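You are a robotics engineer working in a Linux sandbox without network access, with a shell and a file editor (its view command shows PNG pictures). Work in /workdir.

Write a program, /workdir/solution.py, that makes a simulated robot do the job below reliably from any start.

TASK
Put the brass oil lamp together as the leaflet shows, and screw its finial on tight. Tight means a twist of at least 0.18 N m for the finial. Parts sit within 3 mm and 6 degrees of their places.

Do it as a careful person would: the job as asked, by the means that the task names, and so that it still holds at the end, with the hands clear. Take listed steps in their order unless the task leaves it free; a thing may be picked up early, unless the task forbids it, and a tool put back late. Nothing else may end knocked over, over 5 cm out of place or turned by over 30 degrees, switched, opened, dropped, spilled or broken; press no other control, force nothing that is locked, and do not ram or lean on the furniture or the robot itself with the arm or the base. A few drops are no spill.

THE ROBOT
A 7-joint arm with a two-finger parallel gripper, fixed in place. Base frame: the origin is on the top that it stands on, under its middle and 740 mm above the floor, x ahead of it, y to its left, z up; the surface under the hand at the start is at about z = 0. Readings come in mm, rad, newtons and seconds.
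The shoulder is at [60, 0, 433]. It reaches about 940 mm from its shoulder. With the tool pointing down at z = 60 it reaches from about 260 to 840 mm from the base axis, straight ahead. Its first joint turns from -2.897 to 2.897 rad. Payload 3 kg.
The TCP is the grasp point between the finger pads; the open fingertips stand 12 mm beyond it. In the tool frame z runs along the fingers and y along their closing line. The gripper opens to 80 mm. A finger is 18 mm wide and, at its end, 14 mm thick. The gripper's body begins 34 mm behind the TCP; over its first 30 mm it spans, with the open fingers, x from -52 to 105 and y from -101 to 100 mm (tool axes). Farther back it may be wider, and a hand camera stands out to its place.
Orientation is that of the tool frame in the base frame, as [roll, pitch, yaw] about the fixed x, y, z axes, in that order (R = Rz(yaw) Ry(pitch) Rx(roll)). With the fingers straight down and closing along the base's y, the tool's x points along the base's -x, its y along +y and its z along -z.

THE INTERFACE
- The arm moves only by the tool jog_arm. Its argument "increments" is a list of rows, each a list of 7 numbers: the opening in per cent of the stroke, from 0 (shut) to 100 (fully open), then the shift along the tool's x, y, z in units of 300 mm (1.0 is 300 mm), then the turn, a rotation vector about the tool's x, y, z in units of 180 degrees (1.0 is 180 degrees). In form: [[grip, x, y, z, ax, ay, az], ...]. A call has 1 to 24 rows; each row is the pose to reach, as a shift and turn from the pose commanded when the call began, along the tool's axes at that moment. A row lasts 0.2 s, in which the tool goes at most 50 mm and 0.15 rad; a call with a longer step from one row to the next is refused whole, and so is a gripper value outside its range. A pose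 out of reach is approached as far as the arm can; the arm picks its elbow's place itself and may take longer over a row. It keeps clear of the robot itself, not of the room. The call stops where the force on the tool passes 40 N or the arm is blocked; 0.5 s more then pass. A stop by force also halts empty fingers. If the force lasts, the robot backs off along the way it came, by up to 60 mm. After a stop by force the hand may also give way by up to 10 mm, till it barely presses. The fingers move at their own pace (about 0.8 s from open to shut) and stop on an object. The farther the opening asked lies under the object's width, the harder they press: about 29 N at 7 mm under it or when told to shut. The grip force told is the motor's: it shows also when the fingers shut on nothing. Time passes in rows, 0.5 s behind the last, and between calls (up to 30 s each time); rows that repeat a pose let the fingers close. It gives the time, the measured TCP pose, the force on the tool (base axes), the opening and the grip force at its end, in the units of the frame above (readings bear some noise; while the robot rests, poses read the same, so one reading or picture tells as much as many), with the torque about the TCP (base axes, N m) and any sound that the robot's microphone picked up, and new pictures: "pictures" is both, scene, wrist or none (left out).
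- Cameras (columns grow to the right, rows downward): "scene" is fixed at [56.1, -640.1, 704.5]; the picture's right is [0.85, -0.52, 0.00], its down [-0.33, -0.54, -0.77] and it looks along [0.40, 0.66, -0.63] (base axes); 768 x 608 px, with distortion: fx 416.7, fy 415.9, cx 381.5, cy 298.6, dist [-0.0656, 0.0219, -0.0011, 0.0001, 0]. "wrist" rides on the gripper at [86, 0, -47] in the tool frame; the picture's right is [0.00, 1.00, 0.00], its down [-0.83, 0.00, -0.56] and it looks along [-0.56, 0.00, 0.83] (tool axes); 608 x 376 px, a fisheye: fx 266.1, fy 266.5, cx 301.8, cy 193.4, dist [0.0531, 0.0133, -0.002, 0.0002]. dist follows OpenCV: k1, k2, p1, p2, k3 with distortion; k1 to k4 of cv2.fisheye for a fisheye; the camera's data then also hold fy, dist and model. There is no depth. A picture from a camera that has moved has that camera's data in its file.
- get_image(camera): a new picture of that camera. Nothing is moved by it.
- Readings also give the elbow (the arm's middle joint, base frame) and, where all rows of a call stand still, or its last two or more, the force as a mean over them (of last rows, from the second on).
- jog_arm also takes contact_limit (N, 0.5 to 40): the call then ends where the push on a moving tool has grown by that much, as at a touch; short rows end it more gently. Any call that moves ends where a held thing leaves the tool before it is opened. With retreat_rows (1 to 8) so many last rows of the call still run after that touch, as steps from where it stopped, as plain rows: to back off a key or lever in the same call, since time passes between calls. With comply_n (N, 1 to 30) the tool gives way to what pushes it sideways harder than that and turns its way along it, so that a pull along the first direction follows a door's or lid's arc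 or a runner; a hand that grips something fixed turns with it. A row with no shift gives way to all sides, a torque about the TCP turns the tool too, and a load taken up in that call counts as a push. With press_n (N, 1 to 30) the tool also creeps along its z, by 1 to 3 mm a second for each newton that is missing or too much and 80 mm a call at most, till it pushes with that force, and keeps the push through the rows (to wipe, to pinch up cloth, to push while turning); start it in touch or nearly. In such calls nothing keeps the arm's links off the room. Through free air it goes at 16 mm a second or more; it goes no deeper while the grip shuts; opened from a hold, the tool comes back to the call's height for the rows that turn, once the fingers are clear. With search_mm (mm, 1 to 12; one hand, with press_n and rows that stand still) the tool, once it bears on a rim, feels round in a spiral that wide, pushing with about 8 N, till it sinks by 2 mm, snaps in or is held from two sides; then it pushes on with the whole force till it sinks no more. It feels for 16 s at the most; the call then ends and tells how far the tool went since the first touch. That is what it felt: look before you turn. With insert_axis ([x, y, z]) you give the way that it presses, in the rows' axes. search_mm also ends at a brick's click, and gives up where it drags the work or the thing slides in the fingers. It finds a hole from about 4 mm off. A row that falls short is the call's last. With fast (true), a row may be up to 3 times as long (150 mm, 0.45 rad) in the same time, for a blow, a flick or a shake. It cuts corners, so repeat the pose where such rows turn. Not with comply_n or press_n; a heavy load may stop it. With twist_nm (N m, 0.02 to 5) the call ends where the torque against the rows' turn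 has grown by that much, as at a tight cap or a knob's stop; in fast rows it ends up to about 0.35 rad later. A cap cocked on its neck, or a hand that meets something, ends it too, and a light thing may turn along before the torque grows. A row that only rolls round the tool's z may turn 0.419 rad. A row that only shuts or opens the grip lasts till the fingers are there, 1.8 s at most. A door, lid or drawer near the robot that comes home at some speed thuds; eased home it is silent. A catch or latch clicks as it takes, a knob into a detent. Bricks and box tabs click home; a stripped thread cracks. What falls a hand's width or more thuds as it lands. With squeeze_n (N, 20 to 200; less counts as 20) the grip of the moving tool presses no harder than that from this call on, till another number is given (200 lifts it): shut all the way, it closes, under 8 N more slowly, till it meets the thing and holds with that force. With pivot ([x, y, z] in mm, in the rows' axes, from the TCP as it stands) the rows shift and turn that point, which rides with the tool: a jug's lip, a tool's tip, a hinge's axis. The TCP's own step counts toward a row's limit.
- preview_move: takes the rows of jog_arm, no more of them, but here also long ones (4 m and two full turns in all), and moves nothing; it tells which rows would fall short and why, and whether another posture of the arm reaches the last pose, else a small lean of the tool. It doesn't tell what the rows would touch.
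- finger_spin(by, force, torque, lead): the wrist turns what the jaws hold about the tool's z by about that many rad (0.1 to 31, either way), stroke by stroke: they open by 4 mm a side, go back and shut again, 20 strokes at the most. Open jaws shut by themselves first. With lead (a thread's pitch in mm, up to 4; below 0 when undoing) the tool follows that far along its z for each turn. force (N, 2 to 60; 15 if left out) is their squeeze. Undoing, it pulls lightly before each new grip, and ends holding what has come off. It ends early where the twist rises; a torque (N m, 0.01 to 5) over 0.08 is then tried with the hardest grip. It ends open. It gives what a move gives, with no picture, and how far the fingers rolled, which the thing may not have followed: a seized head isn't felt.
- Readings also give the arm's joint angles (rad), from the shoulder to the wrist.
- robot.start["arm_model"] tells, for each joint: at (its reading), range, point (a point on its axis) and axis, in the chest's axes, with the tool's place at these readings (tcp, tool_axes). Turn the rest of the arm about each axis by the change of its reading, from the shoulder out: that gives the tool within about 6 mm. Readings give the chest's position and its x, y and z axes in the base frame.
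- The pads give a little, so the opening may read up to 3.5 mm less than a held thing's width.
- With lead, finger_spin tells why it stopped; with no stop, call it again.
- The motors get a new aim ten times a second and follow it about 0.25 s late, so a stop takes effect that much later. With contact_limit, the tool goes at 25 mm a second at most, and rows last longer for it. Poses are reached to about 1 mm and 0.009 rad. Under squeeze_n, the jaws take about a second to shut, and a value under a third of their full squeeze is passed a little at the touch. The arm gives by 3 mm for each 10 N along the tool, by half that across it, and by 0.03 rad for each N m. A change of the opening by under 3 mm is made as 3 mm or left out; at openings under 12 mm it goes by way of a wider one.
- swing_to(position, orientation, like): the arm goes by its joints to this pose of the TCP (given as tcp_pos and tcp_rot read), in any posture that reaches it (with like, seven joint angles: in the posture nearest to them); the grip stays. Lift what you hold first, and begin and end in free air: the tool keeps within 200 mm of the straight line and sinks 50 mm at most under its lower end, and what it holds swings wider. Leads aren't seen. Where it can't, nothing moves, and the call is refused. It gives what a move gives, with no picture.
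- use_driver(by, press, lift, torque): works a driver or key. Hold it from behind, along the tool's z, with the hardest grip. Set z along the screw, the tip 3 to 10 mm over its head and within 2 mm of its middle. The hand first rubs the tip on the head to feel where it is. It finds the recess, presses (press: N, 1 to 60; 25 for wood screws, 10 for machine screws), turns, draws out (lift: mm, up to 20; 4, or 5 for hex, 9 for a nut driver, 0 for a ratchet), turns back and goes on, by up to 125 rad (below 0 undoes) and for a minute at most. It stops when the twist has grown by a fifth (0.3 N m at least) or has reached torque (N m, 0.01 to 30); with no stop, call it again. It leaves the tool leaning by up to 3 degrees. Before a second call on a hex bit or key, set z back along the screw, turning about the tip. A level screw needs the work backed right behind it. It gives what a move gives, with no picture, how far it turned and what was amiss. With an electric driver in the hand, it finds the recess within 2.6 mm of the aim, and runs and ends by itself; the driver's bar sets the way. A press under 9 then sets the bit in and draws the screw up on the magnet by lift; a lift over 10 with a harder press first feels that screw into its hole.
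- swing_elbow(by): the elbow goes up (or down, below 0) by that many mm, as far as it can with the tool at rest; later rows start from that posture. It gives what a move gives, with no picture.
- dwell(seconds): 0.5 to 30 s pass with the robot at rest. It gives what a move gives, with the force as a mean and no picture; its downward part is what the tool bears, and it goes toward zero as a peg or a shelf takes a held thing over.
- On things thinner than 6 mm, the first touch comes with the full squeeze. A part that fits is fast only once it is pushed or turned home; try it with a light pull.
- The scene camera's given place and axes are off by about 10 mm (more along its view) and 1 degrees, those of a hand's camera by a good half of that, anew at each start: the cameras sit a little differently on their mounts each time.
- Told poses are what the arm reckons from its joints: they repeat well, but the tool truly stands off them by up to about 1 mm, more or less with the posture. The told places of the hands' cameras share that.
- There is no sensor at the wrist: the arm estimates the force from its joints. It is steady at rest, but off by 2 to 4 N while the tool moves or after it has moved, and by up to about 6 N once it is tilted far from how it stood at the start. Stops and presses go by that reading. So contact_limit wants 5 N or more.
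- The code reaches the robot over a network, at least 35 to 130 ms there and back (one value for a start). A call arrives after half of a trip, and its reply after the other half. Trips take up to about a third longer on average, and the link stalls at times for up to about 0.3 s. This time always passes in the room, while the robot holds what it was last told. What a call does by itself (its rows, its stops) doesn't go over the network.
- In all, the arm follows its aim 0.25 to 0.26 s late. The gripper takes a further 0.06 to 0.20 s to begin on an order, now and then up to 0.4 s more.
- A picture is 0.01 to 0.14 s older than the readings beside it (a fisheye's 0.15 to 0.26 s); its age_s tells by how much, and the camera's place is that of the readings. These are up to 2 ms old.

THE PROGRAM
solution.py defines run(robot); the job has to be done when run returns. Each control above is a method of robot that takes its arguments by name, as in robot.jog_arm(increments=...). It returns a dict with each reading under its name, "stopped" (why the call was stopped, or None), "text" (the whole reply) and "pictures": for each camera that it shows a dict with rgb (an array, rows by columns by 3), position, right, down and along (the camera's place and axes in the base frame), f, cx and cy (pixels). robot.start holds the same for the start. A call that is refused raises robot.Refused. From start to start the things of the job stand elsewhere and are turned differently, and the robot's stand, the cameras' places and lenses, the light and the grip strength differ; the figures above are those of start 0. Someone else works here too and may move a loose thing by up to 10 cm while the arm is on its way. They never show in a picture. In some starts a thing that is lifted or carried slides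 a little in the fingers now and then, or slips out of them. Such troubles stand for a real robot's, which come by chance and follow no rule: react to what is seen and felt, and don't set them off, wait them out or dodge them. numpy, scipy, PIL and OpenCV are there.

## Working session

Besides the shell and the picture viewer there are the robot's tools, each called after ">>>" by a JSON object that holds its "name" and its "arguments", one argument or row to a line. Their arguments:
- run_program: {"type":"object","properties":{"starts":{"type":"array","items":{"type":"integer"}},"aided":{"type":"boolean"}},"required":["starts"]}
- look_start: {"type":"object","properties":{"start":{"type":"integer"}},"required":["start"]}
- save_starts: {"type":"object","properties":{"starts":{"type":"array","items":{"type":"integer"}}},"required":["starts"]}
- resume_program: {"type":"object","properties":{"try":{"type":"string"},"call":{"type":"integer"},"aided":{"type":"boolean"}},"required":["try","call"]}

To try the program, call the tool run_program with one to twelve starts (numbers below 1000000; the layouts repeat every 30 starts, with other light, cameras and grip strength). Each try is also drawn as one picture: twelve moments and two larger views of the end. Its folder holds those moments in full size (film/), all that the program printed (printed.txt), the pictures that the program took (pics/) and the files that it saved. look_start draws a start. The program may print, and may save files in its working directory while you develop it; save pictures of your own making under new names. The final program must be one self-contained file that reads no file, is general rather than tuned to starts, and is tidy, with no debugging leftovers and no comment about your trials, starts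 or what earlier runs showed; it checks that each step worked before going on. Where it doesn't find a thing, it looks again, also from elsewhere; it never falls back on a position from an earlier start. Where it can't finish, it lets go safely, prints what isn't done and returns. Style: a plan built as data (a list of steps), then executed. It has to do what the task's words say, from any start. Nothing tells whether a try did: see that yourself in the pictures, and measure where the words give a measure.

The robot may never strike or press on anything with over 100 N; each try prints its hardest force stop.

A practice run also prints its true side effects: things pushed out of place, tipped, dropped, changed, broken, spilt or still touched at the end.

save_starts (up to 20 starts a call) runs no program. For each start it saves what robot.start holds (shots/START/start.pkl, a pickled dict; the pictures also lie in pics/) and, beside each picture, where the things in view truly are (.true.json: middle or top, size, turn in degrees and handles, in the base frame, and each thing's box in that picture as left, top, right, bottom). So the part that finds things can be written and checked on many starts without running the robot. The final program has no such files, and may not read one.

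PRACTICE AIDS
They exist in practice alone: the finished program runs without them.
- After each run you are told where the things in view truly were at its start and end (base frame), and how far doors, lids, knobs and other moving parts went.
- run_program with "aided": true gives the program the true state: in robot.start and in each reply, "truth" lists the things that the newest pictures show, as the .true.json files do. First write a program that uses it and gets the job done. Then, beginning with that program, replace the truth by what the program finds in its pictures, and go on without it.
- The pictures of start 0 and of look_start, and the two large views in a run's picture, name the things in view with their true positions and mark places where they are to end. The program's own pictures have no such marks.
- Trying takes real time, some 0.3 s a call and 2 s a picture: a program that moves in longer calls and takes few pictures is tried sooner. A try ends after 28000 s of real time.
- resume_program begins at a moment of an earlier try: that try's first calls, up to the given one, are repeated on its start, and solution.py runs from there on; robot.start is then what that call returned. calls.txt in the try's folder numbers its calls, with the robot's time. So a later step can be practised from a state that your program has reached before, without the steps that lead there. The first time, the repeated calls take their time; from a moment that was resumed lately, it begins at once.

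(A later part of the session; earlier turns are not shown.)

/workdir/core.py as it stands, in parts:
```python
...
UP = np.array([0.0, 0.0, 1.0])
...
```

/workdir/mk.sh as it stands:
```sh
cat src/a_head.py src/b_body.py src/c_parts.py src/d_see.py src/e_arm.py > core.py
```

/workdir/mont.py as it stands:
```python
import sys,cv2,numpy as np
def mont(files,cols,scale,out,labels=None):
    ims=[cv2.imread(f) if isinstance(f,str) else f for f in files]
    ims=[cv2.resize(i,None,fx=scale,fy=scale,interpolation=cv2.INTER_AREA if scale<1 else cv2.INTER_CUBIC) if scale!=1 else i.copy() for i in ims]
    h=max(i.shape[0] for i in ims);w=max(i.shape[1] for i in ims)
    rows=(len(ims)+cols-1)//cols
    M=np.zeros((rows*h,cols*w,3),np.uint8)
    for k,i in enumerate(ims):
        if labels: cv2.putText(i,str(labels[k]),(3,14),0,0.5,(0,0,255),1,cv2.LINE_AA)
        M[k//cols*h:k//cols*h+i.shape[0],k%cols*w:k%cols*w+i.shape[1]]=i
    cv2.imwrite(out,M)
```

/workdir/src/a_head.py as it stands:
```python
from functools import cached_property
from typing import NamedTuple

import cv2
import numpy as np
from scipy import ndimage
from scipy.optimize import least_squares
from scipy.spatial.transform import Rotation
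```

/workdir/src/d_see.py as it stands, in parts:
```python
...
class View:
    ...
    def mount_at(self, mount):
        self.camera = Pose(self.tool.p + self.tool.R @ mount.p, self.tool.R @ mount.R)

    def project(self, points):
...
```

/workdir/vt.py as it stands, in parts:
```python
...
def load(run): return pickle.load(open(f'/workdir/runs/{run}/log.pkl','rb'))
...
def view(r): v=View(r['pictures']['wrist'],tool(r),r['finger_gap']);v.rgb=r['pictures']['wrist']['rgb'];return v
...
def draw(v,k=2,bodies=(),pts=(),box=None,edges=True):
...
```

>>> {"name": "run_program", "arguments": {
  "starts": [0,1,2,3,4,5,6,7,8,9],
  "aided": true
}}

```text
start 0: the program ran to its end; ended at 28 s after 15 calls; force stops 0; side effects: none; picture: runs/019_start0/film.png
truly, at the start (base frame, mm): lamp foot middle [405.0, 174.0, 103.0], turned 129.0 degrees; bell piece middle [381.0, -61.0, 9.0], turned -131.0 degrees; vase piece middle [825.0, 337.0, 15.0], turned -138.0 degrees; disc piece middle [288.0, -59.0, 6.0], turned -145.0 degrees; spool piece middle [502.0, 264.0, 12.0], turned -3.0 degrees; large oil dish middle [500.0, 13.0, 13.0], turned -8.0 degrees; ball piece middle [568.0, 121.0, 10.0], turned 75.0 degrees; small oil dish middle [567.0, 364.0, 11.0], turned 63.0 degrees; cone piece middle [269.0, -228.0, 6.0], turned -83.0 degrees; finial middle [732.0, 255.0, 14.0], turned 158.0 degrees
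truly, at the end (base frame, mm): lamp foot middle [405.0, 174.0, 103.0], turned 129.0 degrees; bell piece middle [381.0, -61.0, 9.0], turned -131.0 degrees; vase piece middle [825.0, 337.0, 15.0], turned -138.0 degrees; disc piece middle [288.0, -59.0, 6.0], turned -145.0 degrees; spool piece middle [502.0, 264.0, 12.0], turned -3.0 degrees; large oil dish middle [500.0, 13.0, 13.0], turned -8.0 degrees; ball piece middle [568.0, 121.0, 10.0], turned 75.0 degrees; small oil dish middle [567.0, 364.0, 11.0], turned 63.0 degrees; cone piece middle [269.0, -228.0, 6.0], turned -83.0 degrees; finial middle [732.0, 255.0, 14.0], turned 158.0 degrees
surveyed 9 2 | t 12.1 q [ 0.3 -0.3 -0.7  2.4 -0.2  1.3  0.2] gap 80.1  
  options 15 [0.0, 0.01, 0.03]
cal | t 16.1 q [ 0.7  0.  -0.2  2.1  0.   1.6 -0. ] gap 80.1  
  options 15 [0.04, 0.06, 0.07]
cal | t 20.2 q [ 0.6  0.1 -0.3  2.5  0.5  1.   0.6] gap 80.1  
  options 15 [0.0, 0.01, 0.03]
cal | t 24.2 q [ 0.7  0.3 -0.3  2.2  0.1  1.2 -0.1] gap 80.1  
  options 15 [0.04, 0.06, 0.07]
cal | t 28.2 q [ 0.9  0.1 -0.1  2.5 -0.5  0.9 -0.6] gap 80.1

start 1: the program ran to its end; ended at 27 s after 15 calls; force stops 0; side effects: none; picture: runs/019_start1/film.png
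truly, at the start (base frame, mm): lamp foot middle [406.0, 127.0, 103.0], turned 25.0 degrees; bell piece middle [570.0, 56.0, 9.0], turned 18.0 degrees; vase piece middle [530.0, 247.0, 15.0], turned 139.0 degrees; disc piece middle [681.0, 38.0, 6.0], turned 0.0 degrees; spool piece middle [471.0, 294.0, 12.0], turned 114.0 degrees; large oil dish middle [691.0, 271.0, 13.0], turned -6.0 degrees; ball piece middle [279.0, 108.0, 10.0], turned 99.0 degrees; small oil dish middle [348.0, 281.0, 11.0], turned 170.0 degrees; cone piece middle [710.0, 100.0, 6.0], turned 33.0 degrees; finial middle [204.0, 109.0, 14.0], turned -128.0 degrees; leaflet middle [424.0, 460.0, 133.0], turned -5.0 degrees
truly, at the end (base frame, mm): lamp foot middle [406.0, 127.0, 103.0], turned 25.0 degrees; bell piece middle [570.0, 56.0, 9.0], turned 18.0 degrees; vase piece middle [530.0, 247.0, 15.0], turned 139.0 degrees; disc piece middle [681.0, 38.0, 6.0], turned 0.0 degrees; spool piece middle [471.0, 294.0, 12.0], turned 114.0 degrees; large oil dish middle [691.0, 271.0, 13.0], turned -6.0 degrees; ball piece middle [279.0, 108.0, 10.0], turned 99.0 degrees; small oil dish middle [348.0, 281.0, 11.0], turned 170.0 degrees; cone piece middle [710.0, 100.0, 6.0], turned 33.0 degrees; finial middle [204.0, 109.0, 14.0], turned -128.0 degrees; leaflet middle [424.0, 460.0, 133.0], turned -5.0 degrees
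surveyed 9 2 | t 11.6 q [ 0.4 -0.4 -0.7  2.4 -0.2  1.3  0.2] gap 80.1  
  options 15 [0.0, 0.01, 0.03]
cal | t 15.1 q [ 0.7 -0.1 -0.4  2.1 -0.   1.6  0. ] gap 80.1  
  options 15 [0.06, 0.08, 0.09]
cal | t 19.0 q [ 0.6  0.1 -0.5  2.5  0.5  0.9  0.5] gap 80.1  
  options 15 [0.0, 0.01, 0.03]
cal | t 22.9 q [ 0.8  0.2 -0.4  2.3  0.1  1.2 -0.1] gap 80.1  
  options 15 [0.06, 0.08, 0.09]
cal | t 26.8 q [ 0.9  0.  -0.3  2.5 -0.5  0.9 -0.6] gap 80.1

start 2: the program ran to its end; ended at 26 s after 15 calls; force stops 0; side effects: none; picture: runs/019_start2/film.png
truly, at the start (base frame, mm): lamp foot middle [295.0, 228.0, 103.0], turned -8.0 degrees; bell piece middle [170.0, 165.0, 9.0], turned -98.0 degrees; vase piece middle [303.0, 551.0, 15.0], turned -122.0 degrees; disc piece middle [188.0, 37.0, 6.0], turned -53.0 degrees; spool piece middle [177.0, 461.0, 12.0], turned 18.0 degrees; large oil dish middle [345.0, 18.0, 13.0], turned 33.0 degrees; ball piece middle [184.0, 298.0, 10.0], turned 163.0 degrees; small oil dish middle [100.0, 261.0, 11.0], turned -88.0 degrees; cone piece middle [226.0, -114.0, 6.0], turned -125.0 degrees; finial middle [253.0, 331.0, 14.0], turned 14.0 degrees; leaflet middle [535.0, 333.0, 133.0], turned -94.0 degrees
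truly, at the end (base frame, mm): lamp foot middle [295.0, 228.0, 103.0], turned -8.0 degrees; bell piece middle [170.0, 165.0, 9.0], turned -98.0 degrees; vase piece middle [303.0, 551.0, 15.0], turned -122.0 degrees; disc piece middle [188.0, 37.0, 6.0], turned -53.0 degrees; spool piece middle [177.0, 461.0, 12.0], turned 18.0 degrees; large oil dish middle [345.0, 18.0, 13.0], turned 33.0 degrees; ball piece middle [184.0, 298.0, 10.0], turned 163.0 degrees; small oil dish middle [100.0, 261.0, 11.0], turned -88.0 degrees; cone piece middle [226.0, -114.0, 6.0], turned -125.0 degrees; finial middle [253.0, 331.0, 14.0], turned 14.0 degrees; leaflet middle [535.0, 333.0, 133.0], turned -94.0 degrees
surveyed 9 2 | t 10.8 q [ 1.  -0.3  0.6  2.4  0.2  1.3 -0.2] gap 80.0  
  options 15 [0.0, 0.01, 0.03]
cal | t 14.4 q [ 0.5 -0.2  0.2  2.3  0.   1.6 -0. ] gap 80.0  
  options 15 [0.11, 0.15, 0.16]
cal | t 18.2 q [ 0.4 -0.1  0.1  2.7  0.5  0.9  0.5] gap 80.0  
  options 15 [0.0, 0.03, 0.03]
cal | t 21.8 q [ 0.5  0.1  0.3  2.4 -0.   1.1  0. ] gap 80.0  
  options 12 [0.11, 0.15, 0.16]
cal | t 25.7 q [ 0.6 -0.1  0.4  2.7 -0.5  0.9 -0.6] gap 80.0

start 3: the program ran to its end; ended at 28 s after 15 calls; force stops 0; side effects: none; picture: runs/019_start3/film.png
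truly, at the start (base frame, mm): lamp foot middle [143.0, -283.0, 103.0], turned 101.0 degrees; bell piece middle [-98.0, -320.0, 9.0], turned 135.0 degrees; vase piece middle [187.0, -529.0, 15.0], turned -94.0 degrees; disc piece middle [33.0, -365.0, 6.0], turned -52.0 degrees; spool piece middle [7.0, -421.0, 12.0], turned -135.0 degrees; large oil dish middle [-263.0, -113.0, 13.0], turned 51.0 degrees; ball piece middle [74.0, -429.0, 10.0], turned -169.0 degrees; small oil dish middle [363.0, -675.0, 11.0], turned -140.0 degrees; cone piece middle [51.0, -497.0, 6.0], turned -22.0 degrees; finial middle [320.0, -320.0, 14.0], turned 58.0 degrees; leaflet middle [-215.0, -501.0, 133.0], turned 136.0 degrees
truly, at the end (base frame, mm): lamp foot middle [143.0, -283.0, 103.0], turned 101.0 degrees; bell piece middle [-98.0, -320.0, 9.0], turned 135.0 degrees; vase piece middle [187.0, -529.0, 15.0], turned -94.0 degrees; disc piece middle [33.0, -365.0, 6.0], turned -52.0 degrees; spool piece middle [7.0, -421.0, 12.0], turned -135.0 degrees; large oil dish middle [-263.0, -113.0, 13.0], turned 51.0 degrees; ball piece middle [74.0, -429.0, 10.0], turned -169.0 degrees; small oil dish middle [363.0, -675.0, 11.0], turned -140.0 degrees; cone piece middle [51.0, -497.0, 6.0], turned -22.0 degrees; finial middle [320.0, -320.0, 14.0], turned 58.0 degrees
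surveyed 9 2 | t 13.3 q [-1.6 -0.3  0.7  2.4  0.2  1.3 -0.2] gap 79.9  
  options 15 [0.0, 0.02, 0.03]
cal | t 16.3 q [-1.8 -0.3  0.5  2.4  0.1  1.6 -0.1] gap 79.9  
  options 12 [0.17, 0.19, 0.23]
cal | t 20.3 q [-1.9 -0.1  0.3  2.8  0.5  0.9  0.5] gap 79.9  
  options 15 [0.03, 0.06, 0.06]
cal | t 24.2 q [-1.7  0.   0.4  2.5 -0.   1.1  0. ] gap 79.9  
  options 9 [0.17, 0.19, 0.23]
cal | t 28.2 q [-1.6 -0.2  0.7  2.8 -0.4  0.9 -0.6] gap 79.9

start 4: the program ran to its end; ended at 28 s after 15 calls; force stops 0; side effects: none; picture: runs/019_start4/film.png
truly, at the start (base frame, mm): lamp foot middle [413.0, -227.0, 103.0], turned -98.0 degrees; bell piece middle [174.0, -225.0, 9.0], turned 175.0 degrees; vase piece middle [660.0, -119.0, 15.0], turned -131.0 degrees; disc piece middle [242.0, -399.0, 6.0], turned -29.0 degrees; spool piece middle [546.0, -114.0, 12.0], turned 132.0 degrees; large oil dish middle [40.0, -265.0, 13.0], turned 13.0 degrees; ball piece middle [355.0, -100.0, 10.0], turned 93.0 degrees; small oil dish middle [256.0, -167.0, 11.0], turned 104.0 degrees; cone piece middle [206.0, -281.0, 6.0], turned -3.0 degrees; finial middle [613.0, -357.0, 14.0], turned 130.0 degrees; leaflet middle [304.0, -549.0, 133.0], turned -179.0 degrees
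truly, at the end (base frame, mm): lamp foot middle [413.0, -227.0, 103.0], turned -98.0 degrees; bell piece middle [174.0, -225.0, 9.0], turned 175.0 degrees; vase piece middle [660.0, -119.0, 15.0], turned -131.0 degrees; disc piece middle [242.0, -399.0, 6.0], turned -29.0 degrees; spool piece middle [546.0, -114.0, 12.0], turned 132.0 degrees; large oil dish middle [40.0, -265.0, 13.0], turned 13.0 degrees; ball piece middle [355.0, -100.0, 10.0], turned 93.0 degrees; small oil dish middle [256.0, -167.0, 11.0], turned 104.0 degrees; cone piece middle [206.0, -281.0, 6.0], turned -3.0 degrees; finial middle [613.0, -357.0, 14.0], turned 130.0 degrees; leaflet middle [304.0, -549.0, 133.0], turned -179.0 degrees
surveyed 9 2 | t 11.7 q [-0.6 -0.3  0.6  2.4  0.2  1.3 -0.2] gap 79.9  
  options 15 [0.0, 0.01, 0.03]
cal | t 15.2 q [-0.8  0.1  0.3  1.9 -0.   1.6  0. ] gap 79.9  
  options 15 [0.03, 0.03, 0.05]
cal | t 19.4 q [-0.9  0.1  0.1  2.5  0.6  0.8  0.7] gap 79.9  
  options 15 [0.0, 0.01, 0.03]
cal | t 23.7 q [-0.9  0.3  0.3  2.1 -0.1  1.2  0.1] gap 79.9  
  options 15 [0.03, 0.03, 0.05]
cal | t 28.0 q [-0.7  0.1  0.4  2.5 -0.7  0.9 -0.7] gap 79.9

start 5: the program ran to its end; ended at 25 s after 15 calls; force stops 0; side effects: none; picture: runs/019_start5/film.png
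truly, at the start (base frame, mm): lamp foot middle [411.0, 189.0, 103.0], turned 158.0 degrees; bell piece middle [674.0, 97.0, 9.0], turned 16.0 degrees; vase piece middle [523.0, 16.0, 15.0], turned -3.0 degrees; disc piece middle [537.0, 168.0, 6.0], turned -14.0 degrees; spool piece middle [253.0, 227.0, 12.0], turned -27.0 degrees; large oil dish middle [651.0, 228.0, 13.0], turned 91.0 degrees; ball piece middle [285.0, 171.0, 10.0], turned -40.0 degrees; small oil dish middle [164.0, 267.0, 11.0], turned 91.0 degrees; cone piece middle [815.0, 159.0, 6.0], turned 121.0 degrees; finial middle [346.0, 29.0, 14.0], turned 13.0 degrees
truly, at the end (base frame, mm): lamp foot middle [411.0, 189.0, 103.0], turned 158.0 degrees; bell piece middle [674.0, 97.0, 9.0], turned 16.0 degrees; vase piece middle [523.0, 16.0, 15.0], turned -3.0 degrees; disc piece middle [537.0, 168.0, 6.0], turned -14.0 degrees; spool piece middle [253.0, 227.0, 12.0], turned -27.0 degrees; large oil dish middle [651.0, 228.0, 13.0], turned 91.0 degrees; ball piece middle [285.0, 171.0, 10.0], turned -40.0 degrees; small oil dish middle [164.0, 267.0, 11.0], turned 91.0 degrees; cone piece middle [815.0, 159.0, 6.0], turned 121.0 degrees; finial middle [346.0, 29.0, 14.0], turned 13.0 degrees; leaflet middle [342.0, 457.0, 133.0], turned -2.0 degrees
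surveyed 9 2 | t 10.7 q [ 0.3 -0.3  0.7  2.4  0.2  1.3 -0.2] gap 80.1  
  options 15 [0.0, 0.01, 0.03]
cal | t 13.9 q [ 0.   0.   0.5  2.  -0.   1.6  0. ] gap 80.1  
  options 15 [0.04, 0.05, 0.06]
cal | t 17.8 q [-0.1  0.1  0.3  2.5  0.5  0.9  0.6] gap 80.1  
  options 15 [0.0, 0.01, 0.03]
cal | t 21.6 q [ 0.1  0.3  0.4  2.2 -0.1  1.2  0.1] gap 80.1  
  options 15 [0.04, 0.05, 0.06]
cal | t 25.4 q [ 0.2  0.1  0.6  2.4 -0.6  1.  -0.5] gap 80.1

start 6: the program ran to its end; ended at 26 s after 15 calls; force stops 0; side effects: none; picture: runs/019_start6/film.png
truly, at the start (base frame, mm): lamp foot middle [448.0, -29.0, 103.0], turned 43.0 degrees; bell piece middle [340.0, 5.0, 9.0], turned -141.0 degrees; vase piece middle [519.0, 110.0, 15.0], turned 100.0 degrees; disc piece middle [243.0, -1.0, 6.0], turned 2.0 degrees; spool piece middle [371.0, -108.0, 12.0], turned 53.0 degrees; large oil dish middle [286.0, -187.0, 13.0], turned -137.0 degrees; ball piece middle [602.0, 70.0, 10.0], turned 50.0 degrees; small oil dish middle [356.0, 157.0, 11.0], turned 149.0 degrees; cone piece middle [217.0, -303.0, 6.0], turned 62.0 degrees; finial middle [676.0, 73.0, 14.0], turned 49.0 degrees; leaflet middle [654.0, -156.0, 133.0], turned -133.0 degrees
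truly, at the end (base frame, mm): lamp foot middle [448.0, -29.0, 103.0], turned 43.0 degrees; bell piece middle [340.0, 5.0, 9.0], turned -141.0 degrees; vase piece middle [519.0, 110.0, 15.0], turned 100.0 degrees; disc piece middle [243.0, -1.0, 6.0], turned 2.0 degrees; spool piece middle [371.0, -108.0, 12.0], turned 53.0 degrees; large oil dish middle [286.0, -187.0, 13.0], turned -137.0 degrees; ball piece middle [602.0, 70.0, 10.0], turned 50.0 degrees; small oil dish middle [356.0, 157.0, 11.0], turned 149.0 degrees; cone piece middle [217.0, -303.0, 6.0], turned 62.0 degrees; finial middle [676.0, 73.0, 14.0], turned 49.0 degrees; leaflet middle [654.0, -156.0, 133.0], turned -133.0 degrees
surveyed 9 2 | t 10.9 q [-0.4 -0.3 -0.4  2.4 -0.1  1.3  0.1] gap 79.9  
  options 15 [0.0, 0.01, 0.03]
cal | t 14.3 q [-0.   0.  -0.1  2.   0.   1.6 -0. ] gap 79.9  
  options 15 [0.04, 0.06, 0.07]
cal | t 18.1 q [-0.1  0.1 -0.2  2.5  0.5  1.   0.6] gap 79.9  
  options 15 [0.0, 0.01, 0.03]
cal | t 22.0 q [-0.   0.3 -0.1  2.2  0.   1.2 -0. ] gap 79.9  
  options 15 [0.04, 0.06, 0.07]
cal | t 25.8 q [ 0.1  0.1  0.1  2.5 -0.5  0.9 -0.6] gap 79.9

start 7: the program ran to its end; ended at 25 s after 15 calls; force stops 0; side effects: none; picture: runs/019_start7/film.png
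truly, at the start (base frame, mm): lamp foot middle [393.0, -45.0, 103.0], turned -160.0 degrees; bell piece middle [291.0, -122.0, 9.0], turned -144.0 degrees; vase piece middle [443.0, 254.0, 15.0], turned 71.0 degrees; disc piece middle [127.0, -249.0, 6.0], turned -140.0 degrees; spool piece middle [598.0, 41.0, 12.0], turned 44.0 degrees; large oil dish middle [265.0, -243.0, 13.0], turned -143.0 degrees; ball piece middle [675.0, 25.0, 10.0], turned -129.0 degrees; small oil dish middle [455.0, 103.0, 11.0], turned -95.0 degrees; cone piece middle [213.0, -387.0, 6.0], turned -50.0 degrees; finial middle [503.0, 209.0, 14.0], turned 65.0 degrees; leaflet middle [556.0, -219.0, 133.0], turned -136.0 degrees
truly, at the end (base frame, mm): lamp foot middle [393.0, -45.0, 103.0], turned -160.0 degrees; bell piece middle [291.0, -122.0, 9.0], turned -144.0 degrees; vase piece middle [443.0, 254.0, 15.0], turned 71.0 degrees; disc piece middle [127.0, -249.0, 6.0], turned -140.0 degrees; spool piece middle [598.0, 41.0, 12.0], turned 44.0 degrees; large oil dish middle [265.0, -243.0, 13.0], turned -143.0 degrees; ball piece middle [675.0, 25.0, 10.0], turned -129.0 degrees; small oil dish middle [455.0, 103.0, 11.0], turned -95.0 degrees; cone piece middle [213.0, -387.0, 6.0], turned -50.0 degrees; finial middle [503.0, 209.0, 14.0], turned 65.0 degrees; leaflet middle [556.0, -219.0, 133.0], turned -136.0 degrees
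surveyed 9 2 | t 10.8 q [-0.3 -0.3 -0.6  2.4 -0.2  1.3  0.1] gap 79.9  
  options 15 [0.0, 0.01, 0.03]
cal | t 14.2 q [ 0.1 -0.1 -0.2  2.2 -0.   1.6  0. ] gap 79.9  
  options 15 [0.1, 0.14, 0.14]
cal | t 17.9 q [-0.1 -0.  -0.3  2.6  0.5  0.9  0.5] gap 79.9  
  options 15 [0.0, 0.03, 0.03]
cal | t 21.5 q [ 0.1  0.1 -0.2  2.4  0.   1.1 -0. ] gap 79.9  
  options 12 [0.1, 0.14, 0.14]
cal | t 25.3 q [ 0.2 -0.  -0.1  2.6 -0.5  0.9 -0.5] gap 79.9

start 8: the program ran to its end; ended at 28 s after 15 calls; force stops 0; side effects: none; picture: runs/019_start8/film.png
truly, at the start (base frame, mm): lamp foot middle [575.0, 161.0, 103.0], turned 140.0 degrees; bell piece middle [255.0, 96.0, 9.0], turned -140.0 degrees; vase piece middle [469.0, 87.0, 15.0], turned 122.0 degrees; disc piece middle [311.0, 155.0, 6.0], turned -173.0 degrees; spool piece middle [432.0, 456.0, 12.0], turned 69.0 degrees; large oil dish middle [401.0, -21.0, 13.0], turned -148.0 degrees; ball piece middle [431.0, 354.0, 10.0], turned -119.0 degrees; small oil dish middle [611.0, 312.0, 11.0], turned 73.0 degrees; cone piece middle [469.0, -143.0, 6.0], turned 4.0 degrees; finial middle [738.0, 303.0, 14.0], turned -114.0 degrees; leaflet middle [731.0, -3.0, 133.0], turned -136.0 degrees
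truly, at the end (base frame, mm): lamp foot middle [575.0, 161.0, 103.0], turned 140.0 degrees; bell piece middle [255.0, 96.0, 9.0], turned -140.0 degrees; vase piece middle [469.0, 87.0, 15.0], turned 122.0 degrees; disc piece middle [311.0, 155.0, 6.0], turned -173.0 degrees; spool piece middle [432.0, 456.0, 12.0], turned 69.0 degrees; large oil dish middle [401.0, -21.0, 13.0], turned -148.0 degrees; ball piece middle [431.0, 354.0, 10.0], turned -119.0 degrees; small oil dish middle [611.0, 312.0, 11.0], turned 73.0 degrees; cone piece middle [469.0, -143.0, 6.0], turned 4.0 degrees; finial middle [738.0, 303.0, 14.0], turned -114.0 degrees; leaflet middle [731.0, -3.0, 133.0], turned -136.0 degrees
surveyed 9 2 | t 11.0 q [ 0.6 -0.3  0.5  2.4  0.1  1.3 -0.1] gap 80.0  
  options 15 [0.0, 0.01, 0.03]
cal | t 15.3 q [ 0.2  0.5  0.1  1.4 -0.   1.8  0. ] gap 80.0  
  options 15 [0.0, 0.02, 0.03]
cal | t 19.7 q [ 0.1  0.4 -0.   2.1  0.6  0.9  0.8] gap 80.0  
  options 15 [0.0, 0.01, 0.03]
cal | t 24.0 q [ 0.2  0.7  0.1  1.6 -0.   1.4  0. ] gap 80.0  
  options 15 [0.0, 0.02, 0.03]
cal | t 28.3 q [ 0.3  0.4  0.2  2.1 -0.7  1.  -0.8] gap 80.0

start 9: the program ran to its end; ended at 28 s after 15 calls; force stops 0; side effects: none; picture: runs/019_start9/film.png
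truly, at the start (base frame, mm): lamp foot middle [238.0, 399.0, 103.0], turned -167.0 degrees; bell piece middle [184.0, 135.0, 9.0], turned -68.0 degrees; vase piece middle [469.0, 615.0, 15.0], turned -133.0 degrees; disc piece middle [131.0, 266.0, 6.0], turned 28.0 degrees; spool piece middle [318.0, 552.0, 12.0], turned 4.0 degrees; large oil dish middle [326.0, 130.0, 13.0], turned -94.0 degrees; ball piece middle [229.0, 590.0, 10.0], turned 114.0 degrees; small oil dish middle [173.0, 684.0, 11.0], turned -61.0 degrees; cone piece middle [324.0, 9.0, 6.0], turned -114.0 degrees; finial middle [267.0, 702.0, 14.0], turned 136.0 degrees; leaflet middle [543.0, 263.0, 133.0], turned -84.0 degrees
truly, at the end (base frame, mm): lamp foot middle [238.0, 399.0, 103.0], turned -167.0 degrees; bell piece middle [184.0, 135.0, 9.0], turned -68.0 degrees; vase piece middle [469.0, 615.0, 15.0], turned -133.0 degrees; disc piece middle [131.0, 266.0, 6.0], turned 28.0 degrees; spool piece middle [318.0, 552.0, 12.0], turned 4.0 degrees; large oil dish middle [326.0, 130.0, 13.0], turned -94.0 degrees; ball piece middle [229.0, 590.0, 10.0], turned 114.0 degrees; small oil dish middle [173.0, 684.0, 11.0], turned -61.0 degrees; cone piece middle [324.0, 9.0, 6.0], turned -114.0 degrees; finial middle [267.0, 702.0, 14.0], turned 136.0 degrees; leaflet middle [543.0, 263.0, 133.0], turned -84.0 degrees
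surveyed 9 2 | t 11.5 q [ 1.5 -0.3  0.3  2.4  0.1  1.3 -0.1] gap 79.9  
  options 15 [0.0, 0.01, 0.03]
cal | t 14.9 q [ 1.2  0.1 -0.   1.9  0.   1.6 -0. ] gap 79.9  
  options 15 [0.01, 0.03, 0.03]
cal | t 19.2 q [ 1.   0.1 -0.1  2.4  0.7  0.9  0.7] gap 79.9  
  options 15 [0.0, 0.01, 0.03]
cal | t 23.5 q [ 1.2  0.4 -0.1  2.   0.   1.2 -0. ] gap 79.9  
  options 15 [0.01, 0.03, 0.03]
cal | t 27.8 q [ 1.3  0.1  0.1  2.4 -0.7  0.9 -0.7] gap 79.9
```

```bash
cd /workdir && sh mk.sh && python - <<'E'
from vt import *
ims=[]
for s in range(10):
    L=load(f'019_start{s}')
    for i in (2,6): ims.append(draw(view(L[i][1]),1))
mont(ims,4,0.8,'tmp/m.png',[f'{s} {i}' for s in range(10) for i in (2,6)])
L=load('014_start13')
for t,r in L:
    if t in('stood finial','look finial'):
        v=view(r);f=[t for t in r['truth'] if t['name']=='finial'][0];print(t,f['tilt'],f['centre'])
        if f['tilt']<10:
            c=np.array(f['centre']);v.mount_at(pickle.load(open('tmp/prof.pkl','rb'))[0][0]);u=v.project(c).round().astype(int)
            print(r['pictures']['wrist']['rgb'][u[1]+5,u[0]-28:u[0]+29:4].tolist(),v.brass[u[1]+5,u[0]-28:u[0]+29:4]*1)
E
```

```text
look finial 90 [676.0, 186.0, 14.0]
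stood finial 90 [540.0, 239.0, 14.0]
look finial 90 [540.0, 239.0, 14.0]
stood finial 0 [544.0, 242.0, 22.0]
[[82, 102, 92], [76, 89, 74], [64, 65, 23], [65, 65, 22], [65, 65, 21], [59, 58, 17], [55, 56, 15], [57, 57, 17], [60, 59, 16], [65, 61, 19], [61, 59, 19], [61, 60, 22], [57, 59, 22], [95, 113, 103], [91, 112, 102]] [0 0 1 1 1 1 1 1 1 1 1 1 1 0 0]
look finial 0 [544.0, 242.0, 22.0]
[[55, 73, 63], [58, 76, 65], [58, 73, 65], [61, 71, 57], [63, 59, 27], [79, 64, 23], [89, 71, 23], [78, 64, 20], [63, 58, 18], [58, 58, 21], [56, 59, 28], [66, 79, 64], [68, 83, 74], [70, 87, 77], [71, 89, 79]] [0 0 0 0 1 1 1 1 1 1 1 0 0 0 0]
```

View /workdir/tmp/m.png

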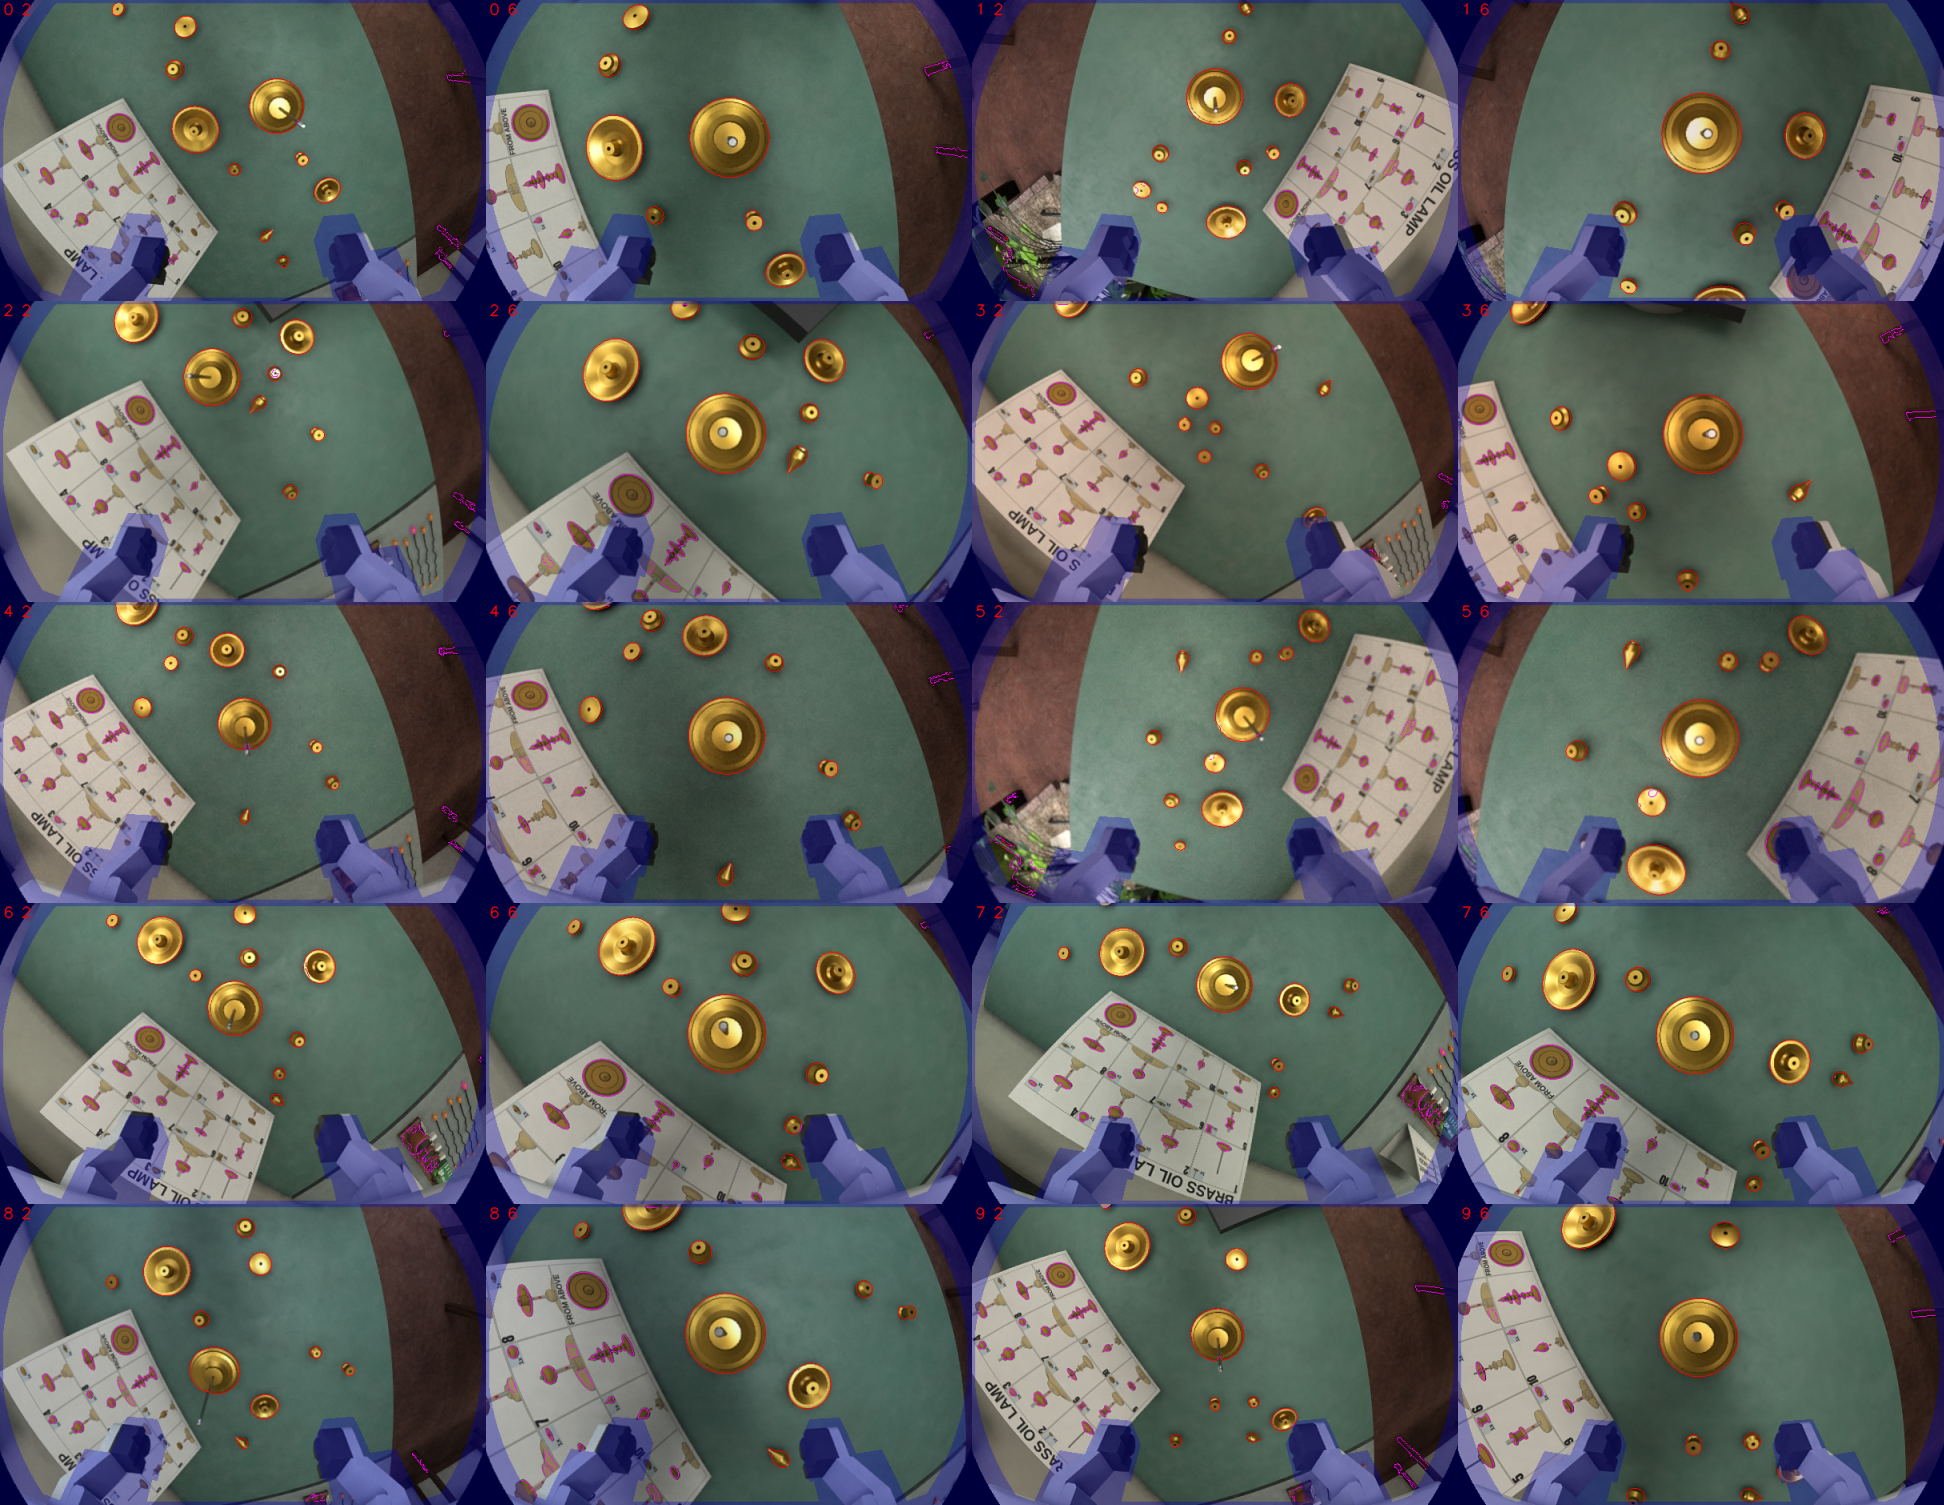

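```bash
cd /workdir && python - <<'E'
from vt import *
ims=[]
for s in range(10):
    L=load(f'019_start{s}')
    for i in (5,6,7):
        v=view(L[i][1]);c=np.array([t for t in L[i][1]['truth'] if t['name']=='lamp foot'][0]['centre'])*[1,1,0]
        u=v.project(c+150*UP).round().astype(int);ims.append(v.rgb[u[1]-32:u[1]+32,u[0]-32:u[0]+32,::-1])
L=load('012_start13')
for i in (12,21,30,39,60,78):
    ims.append(L[i][1]['pictures']['wrist']['rgb'][185:249,270:334,::-1])
mont(ims,9,3,'tmp/m.png')
E
```

```text
(no output)
```

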